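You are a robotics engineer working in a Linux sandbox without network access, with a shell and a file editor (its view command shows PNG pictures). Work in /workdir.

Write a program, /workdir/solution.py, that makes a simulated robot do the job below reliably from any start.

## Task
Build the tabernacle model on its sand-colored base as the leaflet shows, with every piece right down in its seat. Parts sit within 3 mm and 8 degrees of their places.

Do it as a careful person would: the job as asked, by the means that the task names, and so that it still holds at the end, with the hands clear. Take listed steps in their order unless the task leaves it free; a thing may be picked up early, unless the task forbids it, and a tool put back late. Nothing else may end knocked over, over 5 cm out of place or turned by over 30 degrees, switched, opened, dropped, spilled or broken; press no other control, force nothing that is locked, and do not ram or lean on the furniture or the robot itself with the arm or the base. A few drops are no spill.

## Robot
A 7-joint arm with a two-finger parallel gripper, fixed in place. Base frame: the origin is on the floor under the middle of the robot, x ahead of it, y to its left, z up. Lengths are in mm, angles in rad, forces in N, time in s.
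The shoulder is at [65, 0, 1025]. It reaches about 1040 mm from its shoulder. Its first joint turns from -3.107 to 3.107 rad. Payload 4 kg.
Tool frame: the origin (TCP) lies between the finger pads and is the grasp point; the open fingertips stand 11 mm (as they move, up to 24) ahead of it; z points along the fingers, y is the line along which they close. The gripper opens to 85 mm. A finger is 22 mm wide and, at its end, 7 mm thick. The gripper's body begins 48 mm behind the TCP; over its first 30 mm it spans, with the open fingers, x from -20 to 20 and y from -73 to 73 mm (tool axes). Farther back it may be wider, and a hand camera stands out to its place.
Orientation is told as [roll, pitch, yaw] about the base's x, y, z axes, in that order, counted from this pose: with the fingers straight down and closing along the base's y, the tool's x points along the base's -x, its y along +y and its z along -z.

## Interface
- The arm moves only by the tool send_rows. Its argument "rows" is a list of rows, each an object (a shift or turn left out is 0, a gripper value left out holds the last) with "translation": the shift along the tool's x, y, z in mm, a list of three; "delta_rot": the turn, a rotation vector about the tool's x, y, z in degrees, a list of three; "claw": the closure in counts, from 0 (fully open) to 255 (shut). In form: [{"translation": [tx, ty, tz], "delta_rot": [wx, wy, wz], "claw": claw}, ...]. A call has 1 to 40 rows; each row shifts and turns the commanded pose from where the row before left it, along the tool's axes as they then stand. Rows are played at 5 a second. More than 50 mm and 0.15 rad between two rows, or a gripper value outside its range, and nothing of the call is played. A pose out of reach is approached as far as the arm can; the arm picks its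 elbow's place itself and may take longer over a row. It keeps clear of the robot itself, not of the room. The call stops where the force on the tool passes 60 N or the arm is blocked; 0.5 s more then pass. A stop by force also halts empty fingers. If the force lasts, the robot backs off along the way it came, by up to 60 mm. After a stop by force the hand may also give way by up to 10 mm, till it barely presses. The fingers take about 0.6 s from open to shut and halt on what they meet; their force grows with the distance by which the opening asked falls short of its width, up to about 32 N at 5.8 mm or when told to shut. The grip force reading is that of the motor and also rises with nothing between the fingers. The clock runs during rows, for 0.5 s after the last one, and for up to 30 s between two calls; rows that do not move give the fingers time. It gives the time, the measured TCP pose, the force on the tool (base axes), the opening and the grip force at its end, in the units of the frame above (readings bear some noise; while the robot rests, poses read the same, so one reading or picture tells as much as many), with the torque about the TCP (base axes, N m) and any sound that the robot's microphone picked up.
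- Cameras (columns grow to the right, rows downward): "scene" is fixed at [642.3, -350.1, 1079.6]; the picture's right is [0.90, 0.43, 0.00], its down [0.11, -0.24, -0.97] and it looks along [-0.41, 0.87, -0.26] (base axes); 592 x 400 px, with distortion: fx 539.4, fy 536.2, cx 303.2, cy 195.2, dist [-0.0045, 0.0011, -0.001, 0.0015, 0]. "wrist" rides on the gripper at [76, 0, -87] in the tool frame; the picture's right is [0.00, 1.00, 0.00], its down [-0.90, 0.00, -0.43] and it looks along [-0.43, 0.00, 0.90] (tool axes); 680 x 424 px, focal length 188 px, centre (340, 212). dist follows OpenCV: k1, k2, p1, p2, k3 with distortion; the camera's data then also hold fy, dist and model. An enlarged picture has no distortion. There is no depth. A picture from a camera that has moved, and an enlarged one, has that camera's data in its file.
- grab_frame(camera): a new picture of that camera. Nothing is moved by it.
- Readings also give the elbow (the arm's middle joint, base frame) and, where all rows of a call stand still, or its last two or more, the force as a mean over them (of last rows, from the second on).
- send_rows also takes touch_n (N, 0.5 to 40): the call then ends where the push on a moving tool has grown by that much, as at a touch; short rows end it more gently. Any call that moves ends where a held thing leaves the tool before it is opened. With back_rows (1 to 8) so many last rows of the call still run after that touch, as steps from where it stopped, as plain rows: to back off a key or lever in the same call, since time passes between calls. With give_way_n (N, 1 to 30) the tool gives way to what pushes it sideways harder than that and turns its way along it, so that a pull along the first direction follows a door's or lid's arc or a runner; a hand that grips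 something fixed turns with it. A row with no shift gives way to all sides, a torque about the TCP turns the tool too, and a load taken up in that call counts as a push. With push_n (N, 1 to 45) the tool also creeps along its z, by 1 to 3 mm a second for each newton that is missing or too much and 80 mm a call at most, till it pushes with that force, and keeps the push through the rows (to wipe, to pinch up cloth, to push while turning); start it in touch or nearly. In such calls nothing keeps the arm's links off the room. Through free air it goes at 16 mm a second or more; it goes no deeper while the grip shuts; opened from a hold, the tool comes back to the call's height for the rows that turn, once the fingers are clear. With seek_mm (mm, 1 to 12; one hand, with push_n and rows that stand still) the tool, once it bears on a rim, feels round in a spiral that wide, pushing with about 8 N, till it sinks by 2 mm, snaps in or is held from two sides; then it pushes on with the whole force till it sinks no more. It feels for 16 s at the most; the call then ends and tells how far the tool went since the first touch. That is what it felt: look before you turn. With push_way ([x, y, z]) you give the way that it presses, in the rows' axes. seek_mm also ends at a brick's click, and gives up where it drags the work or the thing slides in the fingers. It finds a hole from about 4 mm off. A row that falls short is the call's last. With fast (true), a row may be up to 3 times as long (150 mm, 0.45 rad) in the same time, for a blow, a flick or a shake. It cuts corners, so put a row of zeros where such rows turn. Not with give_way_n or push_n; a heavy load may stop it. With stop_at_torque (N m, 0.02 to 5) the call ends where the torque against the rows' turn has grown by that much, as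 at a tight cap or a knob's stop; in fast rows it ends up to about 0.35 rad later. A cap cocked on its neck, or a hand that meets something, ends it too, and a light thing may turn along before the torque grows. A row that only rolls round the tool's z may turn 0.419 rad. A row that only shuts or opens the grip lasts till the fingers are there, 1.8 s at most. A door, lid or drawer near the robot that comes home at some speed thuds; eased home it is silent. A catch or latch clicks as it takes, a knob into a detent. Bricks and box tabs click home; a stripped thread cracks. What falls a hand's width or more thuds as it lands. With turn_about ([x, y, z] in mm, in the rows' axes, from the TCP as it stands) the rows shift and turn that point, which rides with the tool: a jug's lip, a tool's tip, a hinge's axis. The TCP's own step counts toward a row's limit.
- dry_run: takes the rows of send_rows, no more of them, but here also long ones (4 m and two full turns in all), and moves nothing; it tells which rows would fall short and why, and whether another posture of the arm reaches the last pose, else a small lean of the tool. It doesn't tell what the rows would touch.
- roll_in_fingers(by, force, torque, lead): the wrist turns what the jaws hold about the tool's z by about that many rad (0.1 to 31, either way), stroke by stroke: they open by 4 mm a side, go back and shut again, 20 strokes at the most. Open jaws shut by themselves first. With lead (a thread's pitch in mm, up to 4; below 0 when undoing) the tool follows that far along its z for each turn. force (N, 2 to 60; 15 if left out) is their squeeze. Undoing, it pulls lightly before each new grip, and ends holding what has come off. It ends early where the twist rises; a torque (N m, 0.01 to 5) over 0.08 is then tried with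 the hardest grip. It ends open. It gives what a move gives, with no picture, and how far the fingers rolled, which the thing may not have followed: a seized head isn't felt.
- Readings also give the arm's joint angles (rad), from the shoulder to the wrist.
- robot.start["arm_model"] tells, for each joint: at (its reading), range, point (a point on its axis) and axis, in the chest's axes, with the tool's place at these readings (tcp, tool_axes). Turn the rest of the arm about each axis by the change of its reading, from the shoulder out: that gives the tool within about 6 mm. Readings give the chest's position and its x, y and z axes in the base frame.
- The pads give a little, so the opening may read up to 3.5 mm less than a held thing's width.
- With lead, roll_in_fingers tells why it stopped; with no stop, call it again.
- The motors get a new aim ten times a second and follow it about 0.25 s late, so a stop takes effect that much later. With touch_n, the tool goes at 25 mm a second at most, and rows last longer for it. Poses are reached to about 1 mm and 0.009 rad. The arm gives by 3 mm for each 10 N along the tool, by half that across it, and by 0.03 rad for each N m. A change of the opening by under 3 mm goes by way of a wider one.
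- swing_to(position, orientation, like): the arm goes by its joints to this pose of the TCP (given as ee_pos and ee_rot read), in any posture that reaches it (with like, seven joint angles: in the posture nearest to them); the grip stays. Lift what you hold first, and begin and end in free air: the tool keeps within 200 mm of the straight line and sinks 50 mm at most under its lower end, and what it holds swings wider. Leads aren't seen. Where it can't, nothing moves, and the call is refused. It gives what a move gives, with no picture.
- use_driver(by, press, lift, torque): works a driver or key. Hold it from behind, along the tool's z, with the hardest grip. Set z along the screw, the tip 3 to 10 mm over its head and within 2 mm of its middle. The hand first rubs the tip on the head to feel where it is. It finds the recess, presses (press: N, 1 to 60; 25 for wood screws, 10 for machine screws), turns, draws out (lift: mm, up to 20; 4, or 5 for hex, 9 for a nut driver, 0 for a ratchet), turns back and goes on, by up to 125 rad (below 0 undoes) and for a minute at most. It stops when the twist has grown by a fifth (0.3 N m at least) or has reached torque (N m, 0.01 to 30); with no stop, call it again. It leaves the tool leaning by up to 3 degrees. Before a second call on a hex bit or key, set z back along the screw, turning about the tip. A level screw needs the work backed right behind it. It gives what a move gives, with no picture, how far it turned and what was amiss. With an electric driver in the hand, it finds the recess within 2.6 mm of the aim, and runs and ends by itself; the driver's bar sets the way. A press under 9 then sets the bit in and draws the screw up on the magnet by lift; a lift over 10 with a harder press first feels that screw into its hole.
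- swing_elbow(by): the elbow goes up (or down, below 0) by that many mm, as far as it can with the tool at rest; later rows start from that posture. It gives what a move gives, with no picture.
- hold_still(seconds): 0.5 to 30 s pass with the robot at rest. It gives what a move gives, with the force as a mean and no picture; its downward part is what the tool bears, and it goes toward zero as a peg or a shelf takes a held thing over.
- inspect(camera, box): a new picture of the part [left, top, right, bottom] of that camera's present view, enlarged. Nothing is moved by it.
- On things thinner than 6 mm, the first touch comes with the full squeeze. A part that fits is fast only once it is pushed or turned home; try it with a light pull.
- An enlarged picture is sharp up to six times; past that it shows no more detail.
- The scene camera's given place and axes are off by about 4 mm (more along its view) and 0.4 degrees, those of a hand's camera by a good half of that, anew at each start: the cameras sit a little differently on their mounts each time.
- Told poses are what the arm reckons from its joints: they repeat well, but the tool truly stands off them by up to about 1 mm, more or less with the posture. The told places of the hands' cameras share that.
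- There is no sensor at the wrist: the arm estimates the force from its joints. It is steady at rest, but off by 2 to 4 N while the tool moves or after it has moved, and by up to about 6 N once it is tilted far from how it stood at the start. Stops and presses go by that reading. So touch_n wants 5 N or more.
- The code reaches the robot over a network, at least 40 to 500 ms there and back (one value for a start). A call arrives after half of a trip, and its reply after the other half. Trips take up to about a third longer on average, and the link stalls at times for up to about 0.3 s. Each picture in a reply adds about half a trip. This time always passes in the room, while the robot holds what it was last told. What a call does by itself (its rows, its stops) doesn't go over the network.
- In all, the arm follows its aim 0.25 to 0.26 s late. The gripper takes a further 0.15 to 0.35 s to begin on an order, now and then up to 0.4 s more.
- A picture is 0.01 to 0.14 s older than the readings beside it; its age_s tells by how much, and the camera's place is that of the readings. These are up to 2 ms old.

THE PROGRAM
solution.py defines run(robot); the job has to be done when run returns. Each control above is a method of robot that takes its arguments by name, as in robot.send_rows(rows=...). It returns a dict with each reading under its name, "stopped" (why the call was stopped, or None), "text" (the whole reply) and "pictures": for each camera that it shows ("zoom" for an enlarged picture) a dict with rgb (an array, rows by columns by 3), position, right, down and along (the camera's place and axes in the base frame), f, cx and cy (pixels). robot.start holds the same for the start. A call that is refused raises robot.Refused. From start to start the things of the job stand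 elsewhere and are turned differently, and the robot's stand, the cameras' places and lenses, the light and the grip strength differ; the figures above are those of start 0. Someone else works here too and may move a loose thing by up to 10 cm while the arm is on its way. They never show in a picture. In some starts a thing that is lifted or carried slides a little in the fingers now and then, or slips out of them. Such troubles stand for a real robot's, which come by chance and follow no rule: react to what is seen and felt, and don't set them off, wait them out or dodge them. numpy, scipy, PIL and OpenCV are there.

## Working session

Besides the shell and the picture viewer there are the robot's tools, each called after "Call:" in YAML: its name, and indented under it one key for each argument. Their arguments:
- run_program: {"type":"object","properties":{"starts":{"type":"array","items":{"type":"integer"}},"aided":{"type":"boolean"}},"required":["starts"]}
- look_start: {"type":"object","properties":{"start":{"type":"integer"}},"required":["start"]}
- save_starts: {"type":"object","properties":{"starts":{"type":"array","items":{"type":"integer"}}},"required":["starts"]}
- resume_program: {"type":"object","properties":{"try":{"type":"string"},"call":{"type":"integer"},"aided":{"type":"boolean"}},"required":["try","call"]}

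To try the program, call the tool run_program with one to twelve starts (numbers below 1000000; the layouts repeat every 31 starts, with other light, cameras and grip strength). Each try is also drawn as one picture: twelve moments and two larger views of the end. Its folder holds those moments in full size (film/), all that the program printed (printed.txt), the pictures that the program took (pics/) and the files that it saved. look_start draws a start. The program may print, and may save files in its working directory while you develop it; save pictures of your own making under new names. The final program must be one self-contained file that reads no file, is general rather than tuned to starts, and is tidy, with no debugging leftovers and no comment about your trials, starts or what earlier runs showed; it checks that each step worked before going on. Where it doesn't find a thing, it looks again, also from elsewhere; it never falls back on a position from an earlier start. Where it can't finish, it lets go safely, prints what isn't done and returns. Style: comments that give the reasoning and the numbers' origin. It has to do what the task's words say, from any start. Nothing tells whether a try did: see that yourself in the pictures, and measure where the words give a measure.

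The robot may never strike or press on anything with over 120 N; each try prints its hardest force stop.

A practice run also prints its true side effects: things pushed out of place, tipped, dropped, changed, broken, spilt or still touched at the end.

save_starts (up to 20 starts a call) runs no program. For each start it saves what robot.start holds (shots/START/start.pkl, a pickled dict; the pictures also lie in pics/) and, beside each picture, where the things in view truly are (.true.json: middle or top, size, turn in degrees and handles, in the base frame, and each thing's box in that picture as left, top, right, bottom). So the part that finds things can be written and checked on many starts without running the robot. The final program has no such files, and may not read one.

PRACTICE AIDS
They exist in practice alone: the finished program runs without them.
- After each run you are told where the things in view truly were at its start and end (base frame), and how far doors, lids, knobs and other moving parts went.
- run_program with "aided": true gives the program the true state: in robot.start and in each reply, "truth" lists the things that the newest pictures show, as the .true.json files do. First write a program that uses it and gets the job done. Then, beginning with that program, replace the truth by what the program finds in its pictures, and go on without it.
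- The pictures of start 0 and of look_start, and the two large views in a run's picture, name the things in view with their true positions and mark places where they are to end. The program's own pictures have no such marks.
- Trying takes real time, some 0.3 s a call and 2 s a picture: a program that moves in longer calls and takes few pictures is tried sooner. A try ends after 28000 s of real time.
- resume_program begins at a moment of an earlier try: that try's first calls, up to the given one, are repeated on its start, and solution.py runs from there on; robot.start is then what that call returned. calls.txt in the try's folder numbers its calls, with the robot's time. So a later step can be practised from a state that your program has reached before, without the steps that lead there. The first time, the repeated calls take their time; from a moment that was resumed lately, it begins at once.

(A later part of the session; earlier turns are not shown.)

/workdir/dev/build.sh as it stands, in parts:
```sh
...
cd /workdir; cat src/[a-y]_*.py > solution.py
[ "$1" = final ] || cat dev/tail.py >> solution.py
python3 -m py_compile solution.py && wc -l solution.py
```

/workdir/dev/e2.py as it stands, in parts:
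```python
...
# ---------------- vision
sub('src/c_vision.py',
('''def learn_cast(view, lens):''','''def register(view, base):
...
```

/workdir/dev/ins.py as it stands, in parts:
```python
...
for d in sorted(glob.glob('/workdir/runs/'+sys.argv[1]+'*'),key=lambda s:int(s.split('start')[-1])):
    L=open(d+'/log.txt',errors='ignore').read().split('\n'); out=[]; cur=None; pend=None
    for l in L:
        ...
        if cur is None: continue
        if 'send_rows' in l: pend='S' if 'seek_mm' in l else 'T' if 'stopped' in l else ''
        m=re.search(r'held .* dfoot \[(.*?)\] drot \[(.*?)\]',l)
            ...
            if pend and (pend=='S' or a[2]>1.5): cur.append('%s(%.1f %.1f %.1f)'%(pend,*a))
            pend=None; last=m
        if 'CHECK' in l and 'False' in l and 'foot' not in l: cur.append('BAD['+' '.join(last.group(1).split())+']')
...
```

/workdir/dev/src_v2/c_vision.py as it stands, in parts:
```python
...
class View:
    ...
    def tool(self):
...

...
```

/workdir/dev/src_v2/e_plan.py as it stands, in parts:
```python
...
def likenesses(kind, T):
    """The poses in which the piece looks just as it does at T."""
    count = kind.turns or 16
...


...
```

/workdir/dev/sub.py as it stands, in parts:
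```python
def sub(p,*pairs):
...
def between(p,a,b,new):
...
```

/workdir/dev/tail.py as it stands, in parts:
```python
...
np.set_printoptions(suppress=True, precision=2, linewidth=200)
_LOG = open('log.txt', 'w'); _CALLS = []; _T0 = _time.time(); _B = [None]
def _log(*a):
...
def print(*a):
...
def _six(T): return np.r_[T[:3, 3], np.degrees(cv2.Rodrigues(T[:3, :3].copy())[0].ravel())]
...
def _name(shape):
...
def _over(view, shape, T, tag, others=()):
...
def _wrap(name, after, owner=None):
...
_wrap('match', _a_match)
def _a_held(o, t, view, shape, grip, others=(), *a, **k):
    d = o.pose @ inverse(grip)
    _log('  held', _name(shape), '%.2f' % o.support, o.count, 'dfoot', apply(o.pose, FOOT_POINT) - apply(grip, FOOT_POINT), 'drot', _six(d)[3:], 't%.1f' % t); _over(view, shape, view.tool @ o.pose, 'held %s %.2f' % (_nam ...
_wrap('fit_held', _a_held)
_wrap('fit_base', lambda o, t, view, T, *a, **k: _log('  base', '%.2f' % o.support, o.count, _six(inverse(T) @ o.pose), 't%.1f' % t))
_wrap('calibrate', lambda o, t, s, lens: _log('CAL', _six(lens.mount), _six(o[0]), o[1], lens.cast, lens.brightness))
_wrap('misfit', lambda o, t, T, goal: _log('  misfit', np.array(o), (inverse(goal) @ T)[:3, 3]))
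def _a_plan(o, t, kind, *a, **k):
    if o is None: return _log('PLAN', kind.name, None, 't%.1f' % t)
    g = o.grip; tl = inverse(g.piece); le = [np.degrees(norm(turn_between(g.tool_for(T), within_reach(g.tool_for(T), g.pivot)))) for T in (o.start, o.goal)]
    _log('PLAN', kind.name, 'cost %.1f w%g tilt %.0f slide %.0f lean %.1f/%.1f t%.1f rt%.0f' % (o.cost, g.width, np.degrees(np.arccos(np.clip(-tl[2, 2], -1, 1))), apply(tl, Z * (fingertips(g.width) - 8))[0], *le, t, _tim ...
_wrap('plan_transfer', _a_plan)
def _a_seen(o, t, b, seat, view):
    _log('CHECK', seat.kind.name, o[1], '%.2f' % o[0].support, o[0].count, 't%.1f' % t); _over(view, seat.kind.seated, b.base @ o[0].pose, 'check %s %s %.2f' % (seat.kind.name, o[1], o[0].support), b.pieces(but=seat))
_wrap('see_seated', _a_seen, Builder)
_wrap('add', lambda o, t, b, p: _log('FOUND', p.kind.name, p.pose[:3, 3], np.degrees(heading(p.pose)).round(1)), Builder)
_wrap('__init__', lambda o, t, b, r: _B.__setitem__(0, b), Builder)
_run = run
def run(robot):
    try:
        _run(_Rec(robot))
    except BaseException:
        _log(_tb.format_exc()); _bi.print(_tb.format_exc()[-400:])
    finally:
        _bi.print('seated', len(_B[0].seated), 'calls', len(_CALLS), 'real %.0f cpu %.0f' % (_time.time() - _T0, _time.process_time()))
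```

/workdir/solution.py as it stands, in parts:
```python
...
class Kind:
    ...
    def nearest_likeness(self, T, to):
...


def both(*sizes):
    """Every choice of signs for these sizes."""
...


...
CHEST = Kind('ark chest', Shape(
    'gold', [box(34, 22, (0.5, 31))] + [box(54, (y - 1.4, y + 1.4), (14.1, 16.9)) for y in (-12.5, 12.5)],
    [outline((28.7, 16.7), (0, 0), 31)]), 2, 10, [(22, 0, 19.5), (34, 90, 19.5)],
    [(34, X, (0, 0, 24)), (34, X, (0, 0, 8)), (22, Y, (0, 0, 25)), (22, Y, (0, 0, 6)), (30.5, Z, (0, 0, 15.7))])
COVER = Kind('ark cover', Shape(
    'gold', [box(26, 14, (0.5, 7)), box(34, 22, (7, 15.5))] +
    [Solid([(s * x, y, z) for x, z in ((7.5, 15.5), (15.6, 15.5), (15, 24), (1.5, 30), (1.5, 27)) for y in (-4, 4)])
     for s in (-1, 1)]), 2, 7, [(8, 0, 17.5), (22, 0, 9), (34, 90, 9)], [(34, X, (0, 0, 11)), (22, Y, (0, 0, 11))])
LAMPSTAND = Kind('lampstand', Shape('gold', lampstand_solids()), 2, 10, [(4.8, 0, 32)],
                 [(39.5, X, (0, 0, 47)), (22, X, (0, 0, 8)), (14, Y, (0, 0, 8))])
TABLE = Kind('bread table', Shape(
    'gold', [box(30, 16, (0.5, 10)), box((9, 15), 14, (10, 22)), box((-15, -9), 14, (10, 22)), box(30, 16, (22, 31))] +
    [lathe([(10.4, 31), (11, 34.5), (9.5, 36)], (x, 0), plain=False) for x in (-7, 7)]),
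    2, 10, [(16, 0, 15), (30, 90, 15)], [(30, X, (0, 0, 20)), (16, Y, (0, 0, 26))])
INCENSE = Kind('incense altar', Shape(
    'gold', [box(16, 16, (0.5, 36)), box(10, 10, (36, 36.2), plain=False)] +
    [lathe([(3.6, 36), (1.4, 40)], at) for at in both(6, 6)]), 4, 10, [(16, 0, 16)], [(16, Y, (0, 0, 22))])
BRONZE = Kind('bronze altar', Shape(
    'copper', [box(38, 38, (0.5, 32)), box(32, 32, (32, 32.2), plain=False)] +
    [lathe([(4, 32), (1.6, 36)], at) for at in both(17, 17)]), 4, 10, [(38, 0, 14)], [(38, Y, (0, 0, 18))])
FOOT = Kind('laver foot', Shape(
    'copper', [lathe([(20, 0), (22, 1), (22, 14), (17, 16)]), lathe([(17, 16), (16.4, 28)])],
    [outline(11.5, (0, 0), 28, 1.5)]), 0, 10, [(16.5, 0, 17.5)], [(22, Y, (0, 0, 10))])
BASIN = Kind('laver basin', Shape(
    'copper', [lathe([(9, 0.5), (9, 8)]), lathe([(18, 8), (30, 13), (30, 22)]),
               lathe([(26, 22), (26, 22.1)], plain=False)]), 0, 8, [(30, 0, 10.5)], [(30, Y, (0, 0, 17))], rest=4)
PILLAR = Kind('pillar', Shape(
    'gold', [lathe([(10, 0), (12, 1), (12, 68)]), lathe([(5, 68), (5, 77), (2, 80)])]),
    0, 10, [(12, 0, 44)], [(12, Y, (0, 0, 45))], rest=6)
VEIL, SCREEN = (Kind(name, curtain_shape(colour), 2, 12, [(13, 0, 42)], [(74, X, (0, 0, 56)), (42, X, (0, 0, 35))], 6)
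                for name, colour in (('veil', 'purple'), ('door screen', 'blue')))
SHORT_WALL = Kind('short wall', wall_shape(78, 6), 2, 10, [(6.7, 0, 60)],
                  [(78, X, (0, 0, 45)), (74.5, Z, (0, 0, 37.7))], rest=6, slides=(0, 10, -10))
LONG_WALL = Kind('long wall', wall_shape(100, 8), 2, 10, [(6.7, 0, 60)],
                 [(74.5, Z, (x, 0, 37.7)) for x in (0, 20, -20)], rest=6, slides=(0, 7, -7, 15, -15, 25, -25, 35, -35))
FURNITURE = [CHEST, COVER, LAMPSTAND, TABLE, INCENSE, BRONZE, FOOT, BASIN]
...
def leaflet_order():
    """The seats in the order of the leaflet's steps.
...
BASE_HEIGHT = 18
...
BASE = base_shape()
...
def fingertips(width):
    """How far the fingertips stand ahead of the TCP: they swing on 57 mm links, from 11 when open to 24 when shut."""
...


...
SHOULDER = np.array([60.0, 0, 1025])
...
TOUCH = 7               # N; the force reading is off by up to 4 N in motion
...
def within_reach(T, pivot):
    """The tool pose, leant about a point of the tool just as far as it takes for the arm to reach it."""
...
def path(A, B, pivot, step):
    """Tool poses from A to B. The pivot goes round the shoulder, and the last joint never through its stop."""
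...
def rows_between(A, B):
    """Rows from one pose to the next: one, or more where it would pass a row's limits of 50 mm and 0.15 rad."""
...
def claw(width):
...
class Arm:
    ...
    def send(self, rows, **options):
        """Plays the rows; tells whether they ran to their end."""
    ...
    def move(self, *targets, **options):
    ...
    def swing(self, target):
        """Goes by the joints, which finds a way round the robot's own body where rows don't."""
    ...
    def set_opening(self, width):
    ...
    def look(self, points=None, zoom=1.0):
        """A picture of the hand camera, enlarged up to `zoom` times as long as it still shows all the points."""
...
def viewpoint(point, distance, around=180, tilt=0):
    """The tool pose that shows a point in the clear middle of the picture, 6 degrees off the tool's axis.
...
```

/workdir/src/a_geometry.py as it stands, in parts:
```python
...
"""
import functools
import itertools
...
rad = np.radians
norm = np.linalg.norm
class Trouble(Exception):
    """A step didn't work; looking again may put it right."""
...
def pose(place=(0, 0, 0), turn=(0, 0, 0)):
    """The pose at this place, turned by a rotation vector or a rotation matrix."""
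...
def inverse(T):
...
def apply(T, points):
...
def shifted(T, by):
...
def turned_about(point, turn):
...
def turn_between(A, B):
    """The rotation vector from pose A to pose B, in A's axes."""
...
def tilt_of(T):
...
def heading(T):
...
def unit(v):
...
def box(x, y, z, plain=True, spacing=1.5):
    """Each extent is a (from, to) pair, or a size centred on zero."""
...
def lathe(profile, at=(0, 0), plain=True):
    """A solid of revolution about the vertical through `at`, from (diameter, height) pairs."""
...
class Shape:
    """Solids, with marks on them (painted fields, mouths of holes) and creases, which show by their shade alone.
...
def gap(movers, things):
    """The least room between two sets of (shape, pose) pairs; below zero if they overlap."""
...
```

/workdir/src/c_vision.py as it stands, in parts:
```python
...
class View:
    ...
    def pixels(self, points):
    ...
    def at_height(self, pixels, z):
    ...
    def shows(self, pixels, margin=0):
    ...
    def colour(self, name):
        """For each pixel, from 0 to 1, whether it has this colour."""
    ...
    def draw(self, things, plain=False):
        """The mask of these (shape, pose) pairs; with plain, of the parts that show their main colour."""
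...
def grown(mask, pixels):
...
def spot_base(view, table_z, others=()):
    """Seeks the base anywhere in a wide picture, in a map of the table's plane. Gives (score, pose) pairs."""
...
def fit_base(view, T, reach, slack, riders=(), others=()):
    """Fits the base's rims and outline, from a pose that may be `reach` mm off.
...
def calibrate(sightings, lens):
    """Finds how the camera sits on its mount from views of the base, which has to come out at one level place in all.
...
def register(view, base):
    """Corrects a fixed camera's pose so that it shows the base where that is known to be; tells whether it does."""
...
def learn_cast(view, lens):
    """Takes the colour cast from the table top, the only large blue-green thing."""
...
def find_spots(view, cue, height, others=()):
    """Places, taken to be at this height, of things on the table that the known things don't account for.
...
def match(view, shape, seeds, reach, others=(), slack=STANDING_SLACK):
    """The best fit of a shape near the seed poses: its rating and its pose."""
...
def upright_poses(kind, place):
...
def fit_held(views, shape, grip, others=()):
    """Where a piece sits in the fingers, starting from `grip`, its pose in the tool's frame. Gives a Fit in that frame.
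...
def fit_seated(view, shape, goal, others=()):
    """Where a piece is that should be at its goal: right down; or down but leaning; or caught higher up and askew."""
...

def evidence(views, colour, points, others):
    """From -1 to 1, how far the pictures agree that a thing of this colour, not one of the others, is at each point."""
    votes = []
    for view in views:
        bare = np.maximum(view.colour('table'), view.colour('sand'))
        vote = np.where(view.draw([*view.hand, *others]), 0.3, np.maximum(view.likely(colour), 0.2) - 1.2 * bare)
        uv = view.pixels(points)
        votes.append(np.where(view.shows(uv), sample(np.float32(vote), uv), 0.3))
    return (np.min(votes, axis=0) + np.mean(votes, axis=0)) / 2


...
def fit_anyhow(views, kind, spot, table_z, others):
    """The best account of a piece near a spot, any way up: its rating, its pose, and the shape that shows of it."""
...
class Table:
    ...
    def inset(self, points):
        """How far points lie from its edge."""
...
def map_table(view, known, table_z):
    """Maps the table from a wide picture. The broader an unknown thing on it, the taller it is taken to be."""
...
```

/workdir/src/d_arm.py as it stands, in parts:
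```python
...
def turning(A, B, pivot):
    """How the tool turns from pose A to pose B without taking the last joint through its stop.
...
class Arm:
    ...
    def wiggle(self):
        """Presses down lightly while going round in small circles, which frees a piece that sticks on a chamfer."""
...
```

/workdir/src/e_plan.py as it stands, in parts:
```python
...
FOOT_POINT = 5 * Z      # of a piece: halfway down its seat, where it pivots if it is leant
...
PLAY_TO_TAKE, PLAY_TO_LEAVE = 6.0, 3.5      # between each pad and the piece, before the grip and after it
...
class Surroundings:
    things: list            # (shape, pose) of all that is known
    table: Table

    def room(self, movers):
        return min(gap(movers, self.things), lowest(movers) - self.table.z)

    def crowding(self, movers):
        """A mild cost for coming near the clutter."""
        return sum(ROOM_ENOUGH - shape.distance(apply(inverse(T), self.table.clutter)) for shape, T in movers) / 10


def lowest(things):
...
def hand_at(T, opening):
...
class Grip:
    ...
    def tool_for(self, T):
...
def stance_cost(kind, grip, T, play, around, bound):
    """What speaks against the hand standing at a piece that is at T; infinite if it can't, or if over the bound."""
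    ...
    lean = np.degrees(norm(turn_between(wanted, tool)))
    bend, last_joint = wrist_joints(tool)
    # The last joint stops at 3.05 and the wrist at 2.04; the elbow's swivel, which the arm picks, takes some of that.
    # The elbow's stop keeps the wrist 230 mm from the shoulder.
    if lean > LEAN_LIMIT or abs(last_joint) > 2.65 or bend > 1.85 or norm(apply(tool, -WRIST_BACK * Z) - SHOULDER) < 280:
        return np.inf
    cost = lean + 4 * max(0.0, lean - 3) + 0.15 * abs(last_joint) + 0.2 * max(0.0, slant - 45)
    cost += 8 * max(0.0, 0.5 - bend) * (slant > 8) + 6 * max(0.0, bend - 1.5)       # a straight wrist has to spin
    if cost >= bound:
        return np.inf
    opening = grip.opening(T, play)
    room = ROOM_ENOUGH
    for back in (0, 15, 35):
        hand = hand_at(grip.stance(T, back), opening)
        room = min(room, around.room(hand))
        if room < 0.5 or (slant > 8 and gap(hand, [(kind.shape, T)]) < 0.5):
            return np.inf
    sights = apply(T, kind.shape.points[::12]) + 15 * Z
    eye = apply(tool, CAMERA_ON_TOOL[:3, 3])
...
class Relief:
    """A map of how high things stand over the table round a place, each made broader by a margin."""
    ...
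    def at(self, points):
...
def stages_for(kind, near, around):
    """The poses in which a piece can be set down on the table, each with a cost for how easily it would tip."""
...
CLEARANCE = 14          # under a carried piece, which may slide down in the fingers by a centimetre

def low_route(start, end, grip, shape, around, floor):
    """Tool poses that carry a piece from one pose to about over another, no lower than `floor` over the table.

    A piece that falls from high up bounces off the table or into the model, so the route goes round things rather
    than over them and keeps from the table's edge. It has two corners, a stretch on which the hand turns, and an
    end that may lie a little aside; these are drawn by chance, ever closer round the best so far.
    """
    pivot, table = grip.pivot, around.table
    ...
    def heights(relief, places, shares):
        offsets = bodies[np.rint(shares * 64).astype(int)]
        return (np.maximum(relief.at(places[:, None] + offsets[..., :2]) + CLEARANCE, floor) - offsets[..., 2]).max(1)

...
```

```bash
cd /workdir/dev && cat > e3.py <<'EOF'
from sub import *
sub('src/e_plan.py',
('''    table: Table

    def room''','''    table: Table
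    failed: list            # tool poses at which something went wrong, so that the next attempt differs

    def room'''),
('''    if cost >= bound:
        return np.inf
    opening''','''    cost += 4 * sum(norm((tool - T)[:3, 3]) < 4 and norm(turn_between(tool, T)) < 0.15 for T in around.failed)
    if cost >= bound:
        return np.inf
    opening'''),
('def low_route(start, end, grip, shape, around, floor):','def low_route(start, end, grip, shape, around):'),
('''about over another, no lower than `floor` over the table.''','''about over another.'''),
('''        return (np.maximum(relief.at(places[:, None] + offsets[..., :2]) + CLEARANCE, floor) - offsets[..., 2]).max(1)''',
 '''        return (relief.at(places[:, None] + offsets[..., :2]) - offsets[..., 2]).max(axis=1) + CLEARANCE'''),
)
sub('src/c_vision.py',
('''def evidence(views, colour, points, others):''','''def is_gone(view, shape, T, others):
    """Whether the picture shows mostly bare table or base where a piece should be."""
    area = view.draw([(shape, T)]) * (1 - view.draw([*view.hand, *others])) > 0
    return area.sum() > 30 and np.maximum(view.colour('table'), view.colour('sand'))[area].mean() > 0.55


def evidence(views, colour, points, others):'''))
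EOF
python3 e3.py && cat > /workdir/src/f_job.py <<'EOF'


# -------------------------------------------------------------------------------------------------------- the job

TABLE_GUESS = 740.0     # a table's height, to start the search; the true one is measured on the base
HIGH = 115              # of the travelling hand over the table: 15 over the tallest thing, a long wall on its end
LOOK_FROM = 55          # back from the grip pose; from here the fingers don't hide the piece
HOVER = 5               # of a piece over its seat's mouth, for the last look
FOUND = 0.5             # least rating of a match
WIDTH_TOLERANCE = 2.6   # between the opening read and the piece's width; the pads give a little
MOVES = 14              # for each seat, counting those that fail and those that only turn a piece over
RACK_PITCH = 42         # of the slots for veil, screen and walls
WALL_RACK = Shape(None, [box(120, 304, (0, 16), spacing=3)])
PILLAR_RACK = Shape(None, [box(180, 46, (0, 16), spacing=3)])
BASIN_BLOCK = Shape(None, [lathe([(52, 0), (52, 12)])])
# What to look for in a wide picture, in this order: the cue, its height over the table, and what it may be.
CUES = [('purple', 55, [VEIL]), ('blue', 55, [SCREEN]), ('water', 26, [BASIN]), ('island', 15, FURNITURE),
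        ('copper', 22, [BRONZE, FOOT, BASIN]),
        ('gold', 22, [CHEST, COVER, LAMPSTAND, TABLE, INCENSE, PILLAR, SHORT_WALL, LONG_WALL])]


@dataclass(eq=False)
class Piece:
    kind: Kind
    pose: np.ndarray
    shape: Shape            # what shows of it
    astray: bool = False    # it has left its place in the layout
    studied: bool = False   # its pose comes from several sides

    @property
    def middle(self):
        return apply(self.pose, self.shape.middle)


def corners(shape, T, margin=0.0):
    return apply(T, list(itertools.product(*zip(shape.low - margin, shape.high + margin))))


def misfit(T, goal):
    """How a piece at T is off its goal: sideways and upwards in mm, and its tilt in degrees."""
    off = inverse(goal) @ T
    return norm(apply(off, FOOT_POINT)[:2]), off[2, 3], tilt_of(off)


def sits_right(kind, T, goal):
    """The task allows 3 mm; a tilt of 3 degrees takes a wall's or a pillar's middle 2 mm aside."""
    aside, up, tilt = misfit(T, goal)
    turn = np.degrees(norm(turn_between(T, kind.nearest_likeness(goal, T))))
    return aside < 2.2 and abs(up) < 3 and turn < 7 and tilt < (3 if kind.shape.high[2] > 60 else 6)


class Builder:
    def __init__(self, robot):
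        self.arm = Arm(robot)
        self.seats = leaflet_order()
        self.base = None
        self.table = None
        self.side_view = False      # whether the fixed camera shows the base well enough to measure with
        self.loose = []             # the pieces found and not yet seated
        self.seated = {}            # seat -> its piece's measured pose in the base's frame
        self.holders = {}           # shape of a rack -> its pose
        self.held = None            # the kind of piece in the fingers
        self.grip = None            # how it sits in them
        self.last_seen = None       # where a piece was before it went missing
        self.stance = None          # the tool pose that the hand was last sent to grip or leave at
        self.failed = []

    # What is known

    @property
    def table_z(self):
        return self.base[2, 3] - BASE_HEIGHT

    def riders(self, but=None):
        return [(seat.kind.seated, T) for seat, T in self.seated.items() if seat is not but]

    def built(self, but=None):
        return [(shape, self.base @ T) for shape, T in self.riders(but)]

    def lying_about(self, but=None):
        return [(p.shape, p.pose) for p in self.loose if p is not but]

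    def pieces(self, but=None):
        return self.built(but) + self.lying_about(but)

    def things(self, but=None):
        return [(BASE, self.base), *self.holders.items(), *self.pieces(but)]

    def surroundings(self, but=None):
        return Surroundings(self.things(but), self.table, self.failed)

    def missing(self, kind):
        """Whether a piece of this kind is still to be seated and isn't located."""
        return sum(s.kind is kind and s not in self.seated for s in self.seats) > sum(p.kind is kind for p in self.loose)

    def goal(self, seat, base=None):
        """Where a piece is to end; one that rests on others follows them, as they have some play in their seats."""
        play = np.mean([self.seated[s][:3, 3] - s.place for s in seat.on], axis=0) * (1, 1, 0) if seat.on else 0 * X
        return (self.base if base is None else base) @ shifted(seat.pose, play.clip(-0.6, 0.6))

    # Getting about with the empty hand

    def raised(self, T):
        """The tool pose, raised so that the hand passes over everything on the table."""
        return shifted(T, Z * max(0, self.table_z + HIGH - lowest(hand_at(T, 0))))

    def travel(self, target, **options):
        start, end = self.raised(self.arm.tool), self.raised(target)
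        dip = max(self.raised(T)[2, 3] - T[2, 3] for T in path(start, end, self.arm.pivot, 40))
        self.arm.move(shifted(start, Z * dip), shifted(end, Z * dip), target, settle=2, **options)

    def go_to_view(self, target):
        """Goes to a pose high over the table. The fingers open wide, out of the picture."""
        arm = self.arm
        if self.base is not None:
            target = self.raised(target)
            if self.raised(arm.tool)[2, 3] > arm.tool[2, 3] + 3:
                arm.move(self.raised(arm.tool), settle=1)
        if not arm.reach(target, opening=85):
            arm.swing(target)
            arm.move(target, opening=85)

    def from_aside(self, points):
        """The fixed camera's view, in a list. It looks from low down, so it tells the heights that the hand's can't."""
        return [self.arm.look(points, 5, 'scene')] if self.side_view else []

    # Finding the base, and the cameras' true places

    def base_guesses(self):
        """Places to look for the base: where the fixed camera suggests it, then all round in front of the robot."""
        view = self.arm.look(camera='scene')
        learn_cast(view, view.lens)
        for _, T in spot_base(view, TABLE_GUESS)[:1]:
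            if 300 < norm(T[:2, 3] - SHOULDER[:2]) < 900:
                yield T[:3, 3]
        for angle in rad([45, 0, 85, -45, -85]):
            yield np.array([SHOULDER[0] + 550 * np.cos(angle), 550 * np.sin(angle), TABLE_GUESS + BASE_HEIGHT])

    def sight_base(self, guess):
        """Looks for the base from above a place; gives the view and the base's Fit in it, or None."""
        for _ in range(2):
            self.go_to_view(viewpoint(guess, 380))
            wide = self.arm.look()
            learn_cast(wide, wide.lens)
            spots = spot_base(wide, guess[2] - BASE_HEIGHT, self.holders.items())
            if not spots or spots[0][0] < (0.4 if self.seated else 0.7):
                return None
            T = spots[0][1]
            view = self.arm.look(corners(BASE, T, 15), 4)
            fit = max((fit_base(view, T @ pose(turn=Z * turn), 14, (10, 10, 20, 1, 1, 4), self.riders())
                       for turn in (0, np.pi)), key=lambda fit: fit.support)
            if fit.support > (0.45 if self.seated else 0.6) and fit.count > 100:    # the pieces shade its rims
                return view, fit
            guess = np.r_[T[:2, 3], guess[2]]
        return None

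    def find_base(self):
        first = next(filter(None, map(self.sight_base, self.base_guesses())), None)
        if first is None:
            raise Trouble("the base isn't in sight")
        self.base = first[1].pose
        sightings = [(first[0], self.base)]
        # Opposite yaws tell the camera's offset across the tool, different tilts its offset along it.
        for around, tilt in ((90, 22), (90, -12), (270, -12), (270, 22)):
            self.go_to_view(viewpoint(self.base[:3, 3], 270, around, tilt))
            view = self.arm.look(corners(BASE, self.base), 3)
            fit = fit_base(view, self.base, 16, (10, 10, 10, 1.5, 1.5, 3))
            if fit.support > 0.6:
                sightings.append((view, fit.pose))
        self.base, disagreement = calibrate(sightings, self.arm.lenses['wrist'])
        if len(sightings) < 4 or disagreement > 2:
            raise Trouble("the views of the base don't agree")
        self.side_view = register(self.arm.look(corners(BASE, self.base, 20), 4, 'scene'), self.base)

    def note_base(self, T):
        self.base = pose((*T[:2, 3], self.base[2, 3]), Z * heading(T))

    def see_base(self, view, others=()):
        """The base's pose in a close view. A piece seen with it then shares the errors of the arm's reckoning.

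        The base lies loose, and a piece on its way in may push it by some mm.
        """
        hiding = self.riders(), [*self.lying_about(), *others]
        fit = fit_base(view, self.base, 0, (1.5, 1.5, 0.7, 0.15, 0.15, 0.5), *hiding)
        if fit.support < 0.7:
            pushed = fit_base(view, self.base, 9, (2, 2, 0.7, 0.15, 0.15, 1), *hiding)
            fit = pushed if pushed.support > fit.support + 0.04 else fit
        if fit.support < 0.35 or fit.count < 40:
            raise Trouble("the base isn't where it was")
        self.note_base(fit.pose)
        return fit.pose

    def relocate_base(self):
        """Looks at the whole base where it was; if it isn't plainly there, seeks it afresh."""
        self.go_to_view(viewpoint(self.base[:3, 3], 380))
        fit = fit_base(self.arm.look(corners(BASE, self.base, 15), 4), self.base, 14, (3, 3, 0.7, 0.15, 0.15, 2),
                       self.riders(), self.lying_about())
        sighting = self.sight_base(self.base[:3, 3]) if fit.support < 0.6 else None
        if sighting and sighting[1].support > fit.support + 0.05:
            fit = sighting[1]
        if fit.support < 0.35:
            raise Trouble("the base isn't in sight")
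        self.note_base(fit.pose)

    # Finding the pieces

    def identify(self, view, spot, kinds):
        """The upright piece that best explains a spot, or None."""
        rated = []
        for kind in kinds:
            floor = self.table_z + kind.rest
            place = (*view.at_height(view.pixels(spot), floor + kind.laid_out.middle[2])[:2], floor)
            reach = 14 + 0.45 * kind.laid_out.radius
            rated.append((*match(view, kind.laid_out, upright_poses(kind, place), reach, self.pieces()), kind))
        score, T, kind = max(rated, key=lambda r: r[0])
        return Piece(kind, T, kind.laid_out) if score > FOUND else None

    def add(self, piece):
        """Notes a piece of the layout, and its holder.

        Veil and screen give the line of their rack, in which the walls follow at the same pitch.
        """
        self.loose.append(piece)
        curtains = [p.pose for kind in (VEIL, SCREEN) for p in self.loose if p.kind is kind]
        pillars = np.array([p.pose[:3, 3] for p in self.loose if p.kind is PILLAR])
        if piece.kind in (VEIL, SCREEN) and len(curtains) == 2:
            pitch = curtains[1][:3, 3] - curtains[0][:3, 3]
            if abs(norm(pitch) - RACK_PITCH) < 4:
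                way = unit(sum(T[:3, 1] * np.sign(T[:3, 1] @ pitch) for T in curtains) + unit(pitch))
                slots = [pose(curtains[1][:3, 3] + way * RACK_PITCH * i, Z * np.arctan2(-way[0], way[1]))
                         for i in range(1, 6)]
                self.loose = [p for p in self.loose if p.kind not in (SHORT_WALL, LONG_WALL)]
                self.loose += [Piece(kind, T, kind.laid_out) for kind, T in zip([SHORT_WALL] + [LONG_WALL] * 4, slots)]
                self.holders[WALL_RACK] = shifted(slots[1], -Z * LONG_WALL.rest)
        elif piece.kind is PILLAR and len(pillars) == 4:
            way = np.linalg.svd(pillars - pillars.mean(axis=0))[2][0]
            self.holders[PILLAR_RACK] = pose(pillars.mean(axis=0) - Z * PILLAR.rest, Z * np.arctan2(way[1], way[0]))
        elif piece.kind is BASIN:
            self.holders[BASIN_BLOCK] = pose(piece.pose[:3, 3] - Z * BASIN.rest)

    def overviews(self, *first):
        """Wide pictures of the table from one side after another, each with the place that it is aimed at."""
        round_base = [(0, -50, 180), (220, -30, 150), (-220, -30, 210), (0, 70, 270), (0, -130, 90)]
        for place, around in [*[(p, 180) for p in first], *[(apply(self.base, (x, y, 0)), a) for x, y, a in round_base]]:
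            place = np.array([*place[:2], self.table_z])
            self.go_to_view(viewpoint(place, 400, around))
            yield self.arm.look(), place

    def survey(self):
        """Locates the pieces as they are laid out, and maps the table."""
        wides = []
        for wide, centre in self.overviews():
            wides.append(wide)
            close = None
            for cue, height, kinds in CUES:
                spots = find_spots(wide, cue, self.table_z + height, self.pieces())
                for spot in sorted(spots, key=lambda spot: norm(spot - centre))[:20]:
                    sought = list(filter(self.missing, kinds))
                    u, v = np.round(wide.pixels(spot)).astype(int)
                    if sought and norm(spot - centre) < 480 and not grown(wide.draw(self.pieces()), 2)[v, u]:
                        region = spot + np.array(list(both(55, 55, 25)))
                        if close is None or not close.shows(close.pixels(region)).all():
                            close = self.arm.look(region, 4)
                        piece = self.identify(close, spot, sought)
                        if piece:
                            self.add(piece)
            if not any(self.missing(seat.kind) for seat in self.seats):
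                break
        self.table = map_table(wides[0], self.things(), self.table_z)

    def study(self, spot, kind):
        """Looks at a spot from three sides and with the fixed camera; gives the piece of this kind there, or None."""
        region = spot + np.array(list(both(*[kind.shape.radius + 25] * 2, 35)))
        views = []
        for around, tilt in ((90, -15), (180, 25), (270, -15)):
            self.go_to_view(viewpoint(spot, 240, around, tilt))
            views.append(self.arm.look(region, 4))
        score, T, shape = fit_anyhow(views + self.from_aside(region), kind, spot, self.table_z, self.pieces())
        return Piece(kind, T, shape, astray=True, studied=True) if score > FOUND else None

    def seek(self, kind):
        """Seeks a piece that fell, was moved or was overlooked, starting from where one was last seen."""
        near, tried = self.base[:3, 3] if self.last_seen is None else self.last_seen, []
        for wide, _ in self.overviews(near):
            self.loose = [p for p in self.loose if not is_gone(wide, p.shape, p.pose, self.pieces(but=p))]
            spots = [spot for spot in find_spots(wide, kind.shape.colour, self.table_z + 15, self.pieces())
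                     if self.table.inset(spot) > -20 and norm((spot - SHOULDER)[:2]) < 850]
            for _ in range(3):
                spots = [spot for spot in spots if all(norm(spot - other) > 30 for other in tried)]
                if spots:
                    tried.append(min(spots, key=lambda spot: norm(spot - near)))
                    piece = self.study(tried[-1], kind)
                    if piece:
                        self.loose.append(piece)
                        self.table = replace(map_table(wide, self.things(), self.table_z), rim=self.table.rim)
                        return

    def measure(self, piece):
        """Measures a piece afresh from close by; tells whether it is still there."""
        view, others = self.arm.look(corners(piece.shape, piece.pose, 16), 5), self.pieces(but=piece)
        yaws = (0, -5, 5, -12, 12) if piece.kind.turns or tilt_of(piece.pose) > 1 else (0,)
        score, T = match(view, piece.shape, [turned_about(piece.middle, Z * rad(yaw)) @ piece.pose for yaw in yaws],
                         15, others)
        studied, piece.studied = piece.studied, False
        if score > FOUND + 0.08:
            piece.pose = piece.kind.nearest_likeness(T, piece.pose)
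            return True
        return studied and not is_gone(view, piece.shape, piece.pose, others)       # it may only glare from here

    # Moving one piece

    def choose(self, seat):
        """A piece for the seat and the plan for its next move. One that is astray comes first, then the nearest."""
        goal = self.goal(seat)
        pieces = sorted((p for p in self.loose if p.kind is seat.kind),
                        key=lambda p: (not p.astray, norm(p.pose[:2, 3] - SHOULDER[:2])))
        astray = [p for p in pieces if p.astray]
        for planner, some in ((plan_transfer, astray), (plan_regrasp, astray),
                              (plan_transfer, pieces[len(astray):]), (plan_regrasp, pieces[len(astray):])):
            for piece in some:
                plan = planner(seat.kind, piece.pose, goal, self.surroundings(but=piece))
                if plan:
                    return piece, plan
        self.loose = [p for p in self.loose if p not in astray]     # to be sought and measured anew
        raise Trouble('there is no way to grip it' if pieces else "it isn't in sight")

    def hold(self, kind, grip):
        self.held, self.grip = kind, grip
        self.arm.pivot = grip.pivot if kind else Z * fingertips(self.arm.width)

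    def take(self, piece, plan):
        arm, grip = self.arm, plan.grip
        piece.pose, self.stance, self.last_seen = plan.start, grip.stance(plan.start), piece.middle
        opening = grip.opening(piece.pose, PLAY_TO_TAKE)
        arm.pivot = Z * fingertips(grip.width)
        self.travel(grip.stance(piece.pose, LOOK_FROM), opening=opening)
        if not self.measure(piece):
            self.loose.remove(piece)
            raise Trouble("it isn't where it was")
        stance = grip.stance(piece.pose)
        if self.surroundings(but=piece).room(hand_at(stance, opening)) < 0:
            raise Trouble('there is no room for the hand where it stands now')
        # The fingertips come forward as they shut, and have to stay off the table.
        stance = shifted(stance, Z * max(0, self.table_z + 0.2 - lowest(hand_at(stance, grip.width))))
        arm.move(grip.stance(piece.pose, LOOK_FROM - 8), settle=1)
        arm.move(stance, step=5, touch_n=TOUCH)
        if norm((arm.tool - stance)[:3, 3]) > 1:
            arm.move(stance)
        arm.set_opening(0)
        if abs(arm.width - grip.width) > WIDTH_TOLERANCE:
            raise Trouble(f'the fingers closed to {arm.width} mm instead of {grip.width}')
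        self.loose.remove(piece)
        # The pads square the piece up and centre it between them; along them it stays where it stood.
        along_pads = (apply(inverse(arm.tool) @ piece.pose, grip.centre) - apply(grip.piece, grip.centre)) * (1, 0, 1)
        self.hold(piece.kind, replace(grip, piece=shifted(grip.piece, along_pads)))
        arm.move(shifted(arm.tool, Z * 14), step=6, settle=1, touch_n=20)       # gently, out of its rack

    def easiest(self, places, play):
        """Of (pose, cost) pairs, the pose to which the held piece is most easily brought, or None."""
        around, best = self.surroundings(), (np.inf, None)
        for place, cost in places:
            for T in self.held.likenesses(place):
                turn = cost + 0.25 * abs(turning(self.arm.tool, self.grip.tool_for(T), self.grip.pivot)[1])
                total = turn + stance_cost(self.held, self.grip, T, play, around, best[0] - turn)
                if total < best[0]:
                    best = total, T
        return best[1]

    def carry(self, place):
        """Carries the held piece to about over a place."""
        self.stance = self.grip.stance(place)
        route = low_route(self.arm.tool, self.grip.tool_for(place), self.grip, self.held.shape, self.surroundings())
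        self.arm.move(route[0], *route, step=20, halts=False)

    def see_grip(self, shape):
        """Measures how the piece sits in the fingers; gives the hand camera's view."""
        if abs(self.arm.width - self.grip.width) > WIDTH_TOLERANCE:
            raise Trouble('it slipped in the fingers')
        region = corners(self.held.shape, self.arm.tool @ self.grip.piece, 22)
        views = [self.arm.look(region, 3), *self.from_aside(region)]
        fit = fit_held(views, shape, self.grip.piece, self.pieces())
        if fit.support < 0.5 and self.side_view:        # something may stand in the fixed camera's way
            alone = fit_held(views[:1], shape, self.grip.piece, self.pieces())
            fit = alone if alone.support > fit.support + 0.15 else fit
        if fit.support < 0.35:
            raise Trouble("it can't be made out in the fingers")
        self.hold(self.held, replace(self.grip, piece=fit.pose))
        return views[0]

    def see_held(self, seat):
        """Looks at the piece in the fingers and the base together. Gives the piece's pose and its goal's, as seen."""
        kind = self.held
        sunk = (self.arm.tool @ self.grip.piece)[2, 3] < self.goal(seat)[2, 3] + kind.plunge - 1
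        view = self.see_grip(kind.seated if sunk else kind.shape)
        piece = view.tool @ self.grip.piece
        return piece, kind.nearest_likeness(self.goal(seat, self.see_base(view, [(kind.shape, piece)])), piece)

    def correction(self, piece, goal, rise):
        """The tool pose that brings the piece, seen at `piece`, to this height over its goal."""
        return shifted(goal, Z * rise) @ inverse(piece) @ self.arm.tool

    def side_step(self, seat):
        """A small shift that keeps a piece further from its neighbours on the way down."""
        def room(shift):
            T = shifted(self.goal(seat), shift + Z * (seat.kind.plunge + HOVER))
            return min(5.0, gap([(seat.kind.shape, T)], self.built())) - 0.15 * norm(shift)
        return max((self.base[:3, :3] @ (x, y, 0) for x in (0, -3, 3) for y in (0, -3, 3)), key=room)

    def approach(self, seat):
        """Brings the held piece to just over its seat."""
        arm = self.arm
        goal = self.easiest([(self.goal(seat), 0)], PLAY_TO_LEAVE)
        if goal is None:
            raise Trouble('the grip leaves no room at the seat')
        self.carry(goal)
        piece, goal = self.see_held(seat)
        over = shifted(self.correction(piece, goal, seat.kind.plunge + HOVER), self.side_step(seat))
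        arm.move(shifted(over, Z * max(0, arm.tool[2, 3] - over[2, 3])), step=5, settle=1)
        arm.move(over, step=5, touch_n=TOUCH)

    def insert(self, seat):
        """Aims the piece by sight and lowers it into its seat. Gives its pose and its goal's, as seen at the end."""
        arm, plunge = self.arm, seat.kind.plunge
        for _ in range(3):
            piece, goal = self.see_held(seat)
            over, home = (self.correction(piece, goal, rise) for rise in (plunge + 3, -2))
            arm.move(over, step=3, settle=2)
            arm.reach(home, step=2, touch_n=TOUCH)
            piece, goal = self.see_held(seat)
            aside, up, _ = misfit(piece, goal)
            if aside < 4 and 2 <= up < plunge + 2:
                arm.wiggle()
                arm.reach(shifted(arm.tool, -Z * (up + 1)), step=2, touch_n=TOUCH)
                piece, goal = self.see_held(seat)
                aside, up, _ = misfit(piece, goal)
            if aside < 2.5 and up < 2:
                return piece, goal
            arm.move(shifted(arm.tool, Z * max(2, plunge + HOVER - up)), step=4)
        raise Trouble("it won't go down into its seat")

    def let_go(self, piece, goal):
        """Opens and draws back. A wall that went in leaning would stay so; the loosened fingers set it upright."""
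        arm, width, closing_line = self.arm, self.grip.width, self.arm.tool[:3, 1]
        lean = apply(goal - piece, self.grip.centre) @ closing_line
        self.last_seen = apply(piece, self.held.shape.middle)
        self.hold(None, None)
        if abs(lean) > 1:
            arm.set_opening(width + 4)
            arm.reach(shifted(arm.tool, closing_line * np.clip(lean, -7, 7)), step=2)
        arm.set_opening(width + 2 * PLAY_TO_LEAVE)
        arm.move(shifted(arm.tool, Z * 25), shifted(arm.tool, Z * LOOK_FROM), step=12)

    def set_down(self, place=None):
        """Sets the held piece down on the table: at a given place, or else where that is easiest, upright if it can be."""
        arm, kind = self.arm, self.held
        here = arm.tool @ self.grip.piece
        if place is None:
            stages = stages_for(kind, apply(here, kind.shape.middle), self.surroundings())
            place = self.easiest([(T, cost + tilt_of(T)) for T, cost in stages], PLAY_TO_TAKE)
        if place is None:
            raise Trouble('there is no place to set it down')
        self.carry(place)
        with contextlib.suppress(Trouble):      # if it can't be made out, the touch still finds the table
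            self.see_grip(kind.shape)
        down = self.grip.stance(place)
        arm.move(shifted(down, Z * max(8, arm.tool[2, 3] - down[2, 3])), step=5, settle=1)
        arm.reach(shifted(down, -Z * 3), step=2, touch_n=TOUCH)
        self.loose.append(Piece(kind, place, kind.shape, astray=True))
        self.let_go(place, place)

    def see_seated(self, seat, view):
        """Measures the piece in a seat. Gives its Fit, in the base's frame, and whether it is right down in the seat."""
        shape = seat.kind.seated
        base = self.see_base(view, [(shape, self.goal(seat))])
        fit = fit_seated(view, shape, self.goal(seat, base), self.pieces(but=seat))
        right = fit.support > 0.35 and sits_right(seat.kind, fit.pose, self.goal(seat, base))
        return replace(fit, pose=inverse(base) @ fit.pose), right

    def advance(self, seat):
        """One move towards filling the seat."""
        piece, plan = self.choose(seat)
        self.take(piece, plan)
        if plan.staging:
            self.set_down(plan.goal)
            return
        self.approach(seat)
        self.let_go(*self.insert(seat))
        fit, right = self.see_seated(seat, self.arm.look(corners(seat.kind.seated, self.goal(seat), 30), 3.5))
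        if not right:
            raise Trouble("it doesn't seem to sit right after the release")
        self.seated[seat] = fit.pose

    def free_hand(self):
        """Sets down what the hand holds, opens it and lifts it clear."""
        arm = self.arm
        if self.held and arm.width > 2:
            arm.reach(shifted(arm.tool, Z * 14), step=5, settle=1)
            self.set_down()
        if self.held:
            self.last_seen = apply(arm.tool @ self.grip.piece, self.held.shape.middle)
            self.hold(None, None)
        arm.set_opening(arm.width + 2 * PLAY_TO_LEAVE)
        arm.reach(self.raised(arm.tool), step=10)

    def take_stock(self, seat):
        """Seeks the seat's piece if it is missing. It may turn out to be in the seat."""
        if self.missing(seat.kind):
            self.seek(seat.kind)
        for piece in self.loose:
            if piece.kind is seat.kind and sits_right(seat.kind, piece.pose, self.goal(seat)):
                self.loose.remove(piece)
                self.seated[seat] = inverse(self.base) @ piece.pose
                return

    def fill(self, seat):
        troubled, self.failed = False, []
        for _ in range(MOVES):
            try:
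                if troubled:
                    self.free_hand()
                    self.relocate_base()
                troubled, self.stance = False, None
                self.take_stock(seat)
                if seat not in self.seated:
                    self.advance(seat)
                if seat in self.seated:
                    return
            except Trouble as trouble:
                print(f'{seat.kind.name}: {trouble}')
                troubled = True
                self.failed += [] if self.stance is None else [self.stance]
        raise Trouble(f'the {seat.kind.name} could not be seated')

    # The whole

    def review(self):
        """Looks over the finished model from up to four sides. Gives the seats whose pieces look wrong from them all.

        A piece that carries another is mostly hidden by it, and is right if that one is.
        """
        doubtful = [seat for seat in self.seats if not any(seat in other.on for other in self.seats)]
        for around, tilt in ((180, 0), (90, 10), (270, 10), (180, 25)):
            if doubtful:
                self.go_to_view(viewpoint(apply(self.base, (-20, 0, 30)), 260, around, tilt))
                view = self.arm.look(corners(BASE, shifted(self.base, Z * 40)), 3)
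                with contextlib.suppress(Trouble):
                    doubtful = [seat for seat in doubtful if not self.see_seated(seat, view)[1]]
        return doubtful

    def build(self):
        for attempt in range(3):
            try:
                self.find_base()
                self.survey()
                break
            except Trouble:
                if attempt == 2:
                    raise
        for seat in self.seats:
            self.fill(seat)
        for seat in self.review():
            del self.seated[seat]
            self.last_seen = apply(self.goal(seat), seat.kind.shape.middle)
            self.fill(seat)

    def withdraw(self):
        """Ends with the hand empty and clear. What can't be carried to a free place is lowered where it is."""
        if self.table is None:
            return
        with contextlib.suppress(Trouble):
            self.free_hand()
        if self.held:
            self.arm.reach(shifted(self.arm.tool, Z * (self.table_z - self.arm.tool[2, 3])), step=4, touch_n=TOUCH)
            self.hold(None, None)
            self.free_hand()


def run(robot):
    builder = Builder(robot)
    try:
        builder.build()
    except Trouble as trouble:
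        undone = ', '.join(seat.kind.name for seat in builder.seats if seat not in builder.seated)
        print(f'Stopped: {trouble}. Not done: {undone}')
    with contextlib.suppress(Trouble):
        builder.withdraw()
EOF
sed -i 's/^import functools$/import contextlib\nimport functools/' /workdir/src/a_geometry.py
cat > e4.py <<'EOF'
from sub import *
between('dev/tail.py','def _a_held(','_wrap(\'fit_held\'','''def _a_held(o, t, views, shape, grip, others=(), *a, **k):
    d = o.pose @ inverse(grip)
    _log('  held', _name(shape), '%.2f' % o.support, o.count, 'dfoot', apply(o.pose, FOOT_POINT) - apply(grip, FOOT_POINT), 'drot', _six(d)[3:], 'nv', len(views), 't%.1f' % t)
    for v in views: _over(v, shape, views[0].tool @ o.pose, 'held %s %.2f' % (_name(shape), o.support), others)
''')
between('dev/tail.py','def _a_plan(','def _a_seen','''def _a_plan(o, t, kind, *a, **k):
    if _IN[0]: return
    if o is None: return _log('PLAN', kind.name, None, 't%.1f' % t)
    g = o.grip; tl = inverse(g.piece); le = [np.degrees(norm(turn_between(g.tool_for(T), within_reach(g.tool_for(T), g.pivot)))) for T in (o.start, o.goal)]
    _log('PLAN', kind.name, 'cost %.1f w%g tilt %.0f slide %.0f lean %.1f/%.1f t%.1f rt%.0f' % (o.cost, g.width, 180 - tilt_of(tl), g.centre[0], *le, t, _time.time() - _T0), o.start[:3, 3])
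    if o.staging: _log('  STAGE slants %.0f %.0f' % tuple(180 - tilt_of(g.tool_for(T)) for T in (o.start, o.goal)), 'up', o.start[2, :3], o.goal[2, :3], 'centre', g.centre, 'to', o.goal[:3, 3])
_wrap('plan_transfer', _a_plan)
_IN = [False]; _pr = plan_regrasp
def plan_regrasp(*a):
    _IN[0] = True
    try: return _pr(*a)
    finally: _IN[0] = False
_wrap('plan_regrasp', _a_plan)
_wrap('register', lambda o, t, v, b: _log('SCENE', _six(v.lens.mount), v.lens.cast, v.lens.brightness, o))
def _a_any(o, t, views, kind, spot, z, others):
    _log('ANYHOW', kind.name, '%.2f' % o[0], 'mid', apply(o[1], kind.shape.middle), 'up', o[1][2, :3], 'spot', spot, 't%.1f' % t)
    _pickle.dump((len(_CALLS), kind.name, spot, z, [(_name(s), s in [k.kind.shape for k in leaflet_order_0], T) for s, T in others]), _AF); _AF.flush()
    for v in views: _over(v, o[2], o[1], 'any %s %.2f' % (kind.name, o[0]), others)
_AF = open('any.seq', 'wb'); _wrap('fit_anyhow', _a_any)
def _a_route(o, t, start, end, grip, shape, around):
    p = np.array([apply(T, grip.pivot) for T in o]); h = p[:, 2] - around.table.z - 5
    _log('ROUTE', len(o), 'h', h[::max(1, len(h) // 10)].round().astype(int), 'end %.0f' % h[-1], 't%.1f' % t)
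    r = Relief(around, p[0], 0); im = cv2.applyColorMap((r.heights * 2.5).clip(0, 255).astype(np.uint8), cv2.COLORMAP_VIRIDIS)
    g = r.origin + r.cell * np.moveaxis(np.indices(r.heights.shape), 0, -1); im[around.table.inset(g) < 0] = 30
    for q in p: cv2.circle(im, tuple(int(x) for x in ((q[:2] - r.origin) / r.cell)[::-1]), 1, (0, 0, 255), -1)
    c = ((around.things[0][1][:2, 3] - r.origin) / r.cell).astype(int).clip(150, 350)
    _pickle.dump((len(_CALLS), 'route', cv2.imencode('.png', im[c[0] - 150:c[0] + 150, c[1] - 150:c[1] + 150])[1]), _OF); _OF.flush()
_wrap('low_route', _a_route)
_wrap('wiggle', lambda o, t, a: _log('WIGGLE'), Arm)
# injected drops: DROPS = chance per seat that its first carry is cut short by opening the fingers
_done = set(); _carry = Builder.carry; _rng = [None]
def _carry_drop(b, place):
    seat = next(s for s in b.seats if s not in b.seated and s not in _done_fail)
    if _rng[0] is None: _rng[0] = np.random.default_rng(int(abs(b.base[0, 3] * 1000)) + DROP_SEED)
    first = seat not in _done; _done.add(seat)
    if not first or _rng[0].random() > DROPS(seat.kind): return _carry(b, place)
    arm = b.arm; route = low_route(arm.tool, b.grip.tool_for(place), b.grip, b.held.shape, b.surroundings())
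    k = int(_rng[0].integers(1, len(route) - 1)); rows, last = [], arm.tool
    for target in [route[0], *route[:k + 2]]:
        for T in path(last, target, arm.pivot, 20): rows += rows_between(last, T); last = T
    rows[max(0, len(rows) - 4)]['claw'] = claw(arm.width + 8)
    rows = rows[:-30], rows[-30:]
    _log('INJECT', seat.kind.name, k, len(route))
    for r in rows:
        if r: arm.send(r)
    arm.reach(shifted(arm.tool, Z * 30), step=15); arm.set_opening(0); arm.reach(shifted(arm.tool, -Z * 0.1))
    raise Trouble('injected drop')
_done_fail = set(); _fill = Builder.fill
def _fill_on(b, seat):
    try: _fill(b, seat)
    except Trouble as e:
        print('GAVE UP', seat.kind.name); raise
if DROPS: Builder.carry = _carry_drop
''')
sub('dev/tail.py',("_LOG = open(","DROPS = None; DROP_SEED = 0\n_LOG = open("),("lens.cast, lens.brightness))\n_wrap('misfit'","lens.cast, lens.brightness))\n_wrap('misfit'"))
sub('dev/ins.py',("if 'send_rows' in l: pend='S' if 'seek_mm' in l else 'T' if 'stopped' in l else ''","if 'WIGGLE' in l: wig=True\n        if 'send_rows' in l: pend='S' if wig else 'T' if 'stopped' in l else ''"),("pend=None; last=m","pend=None; last=m; wig=False"),("cur=None; pend=None","cur=None; pend=None; wig=False"))
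EOF
python3 e4.py; ./build.sh; awk 'length>120 {print FILENAME": "FNR}' ../src/*.py; python3 -m pyflakes ../solution.py 2>/dev/null | head
```

```text
2208 solution.py
../src/a_geometry.py: 1
../src/c_vision.py: 302
../src/c_vision.py: 441
../src/e_plan.py: 107
../src/f_job.py: 94
../src/f_job.py: 244
../src/f_job.py: 454
../src/f_job.py: 472
```

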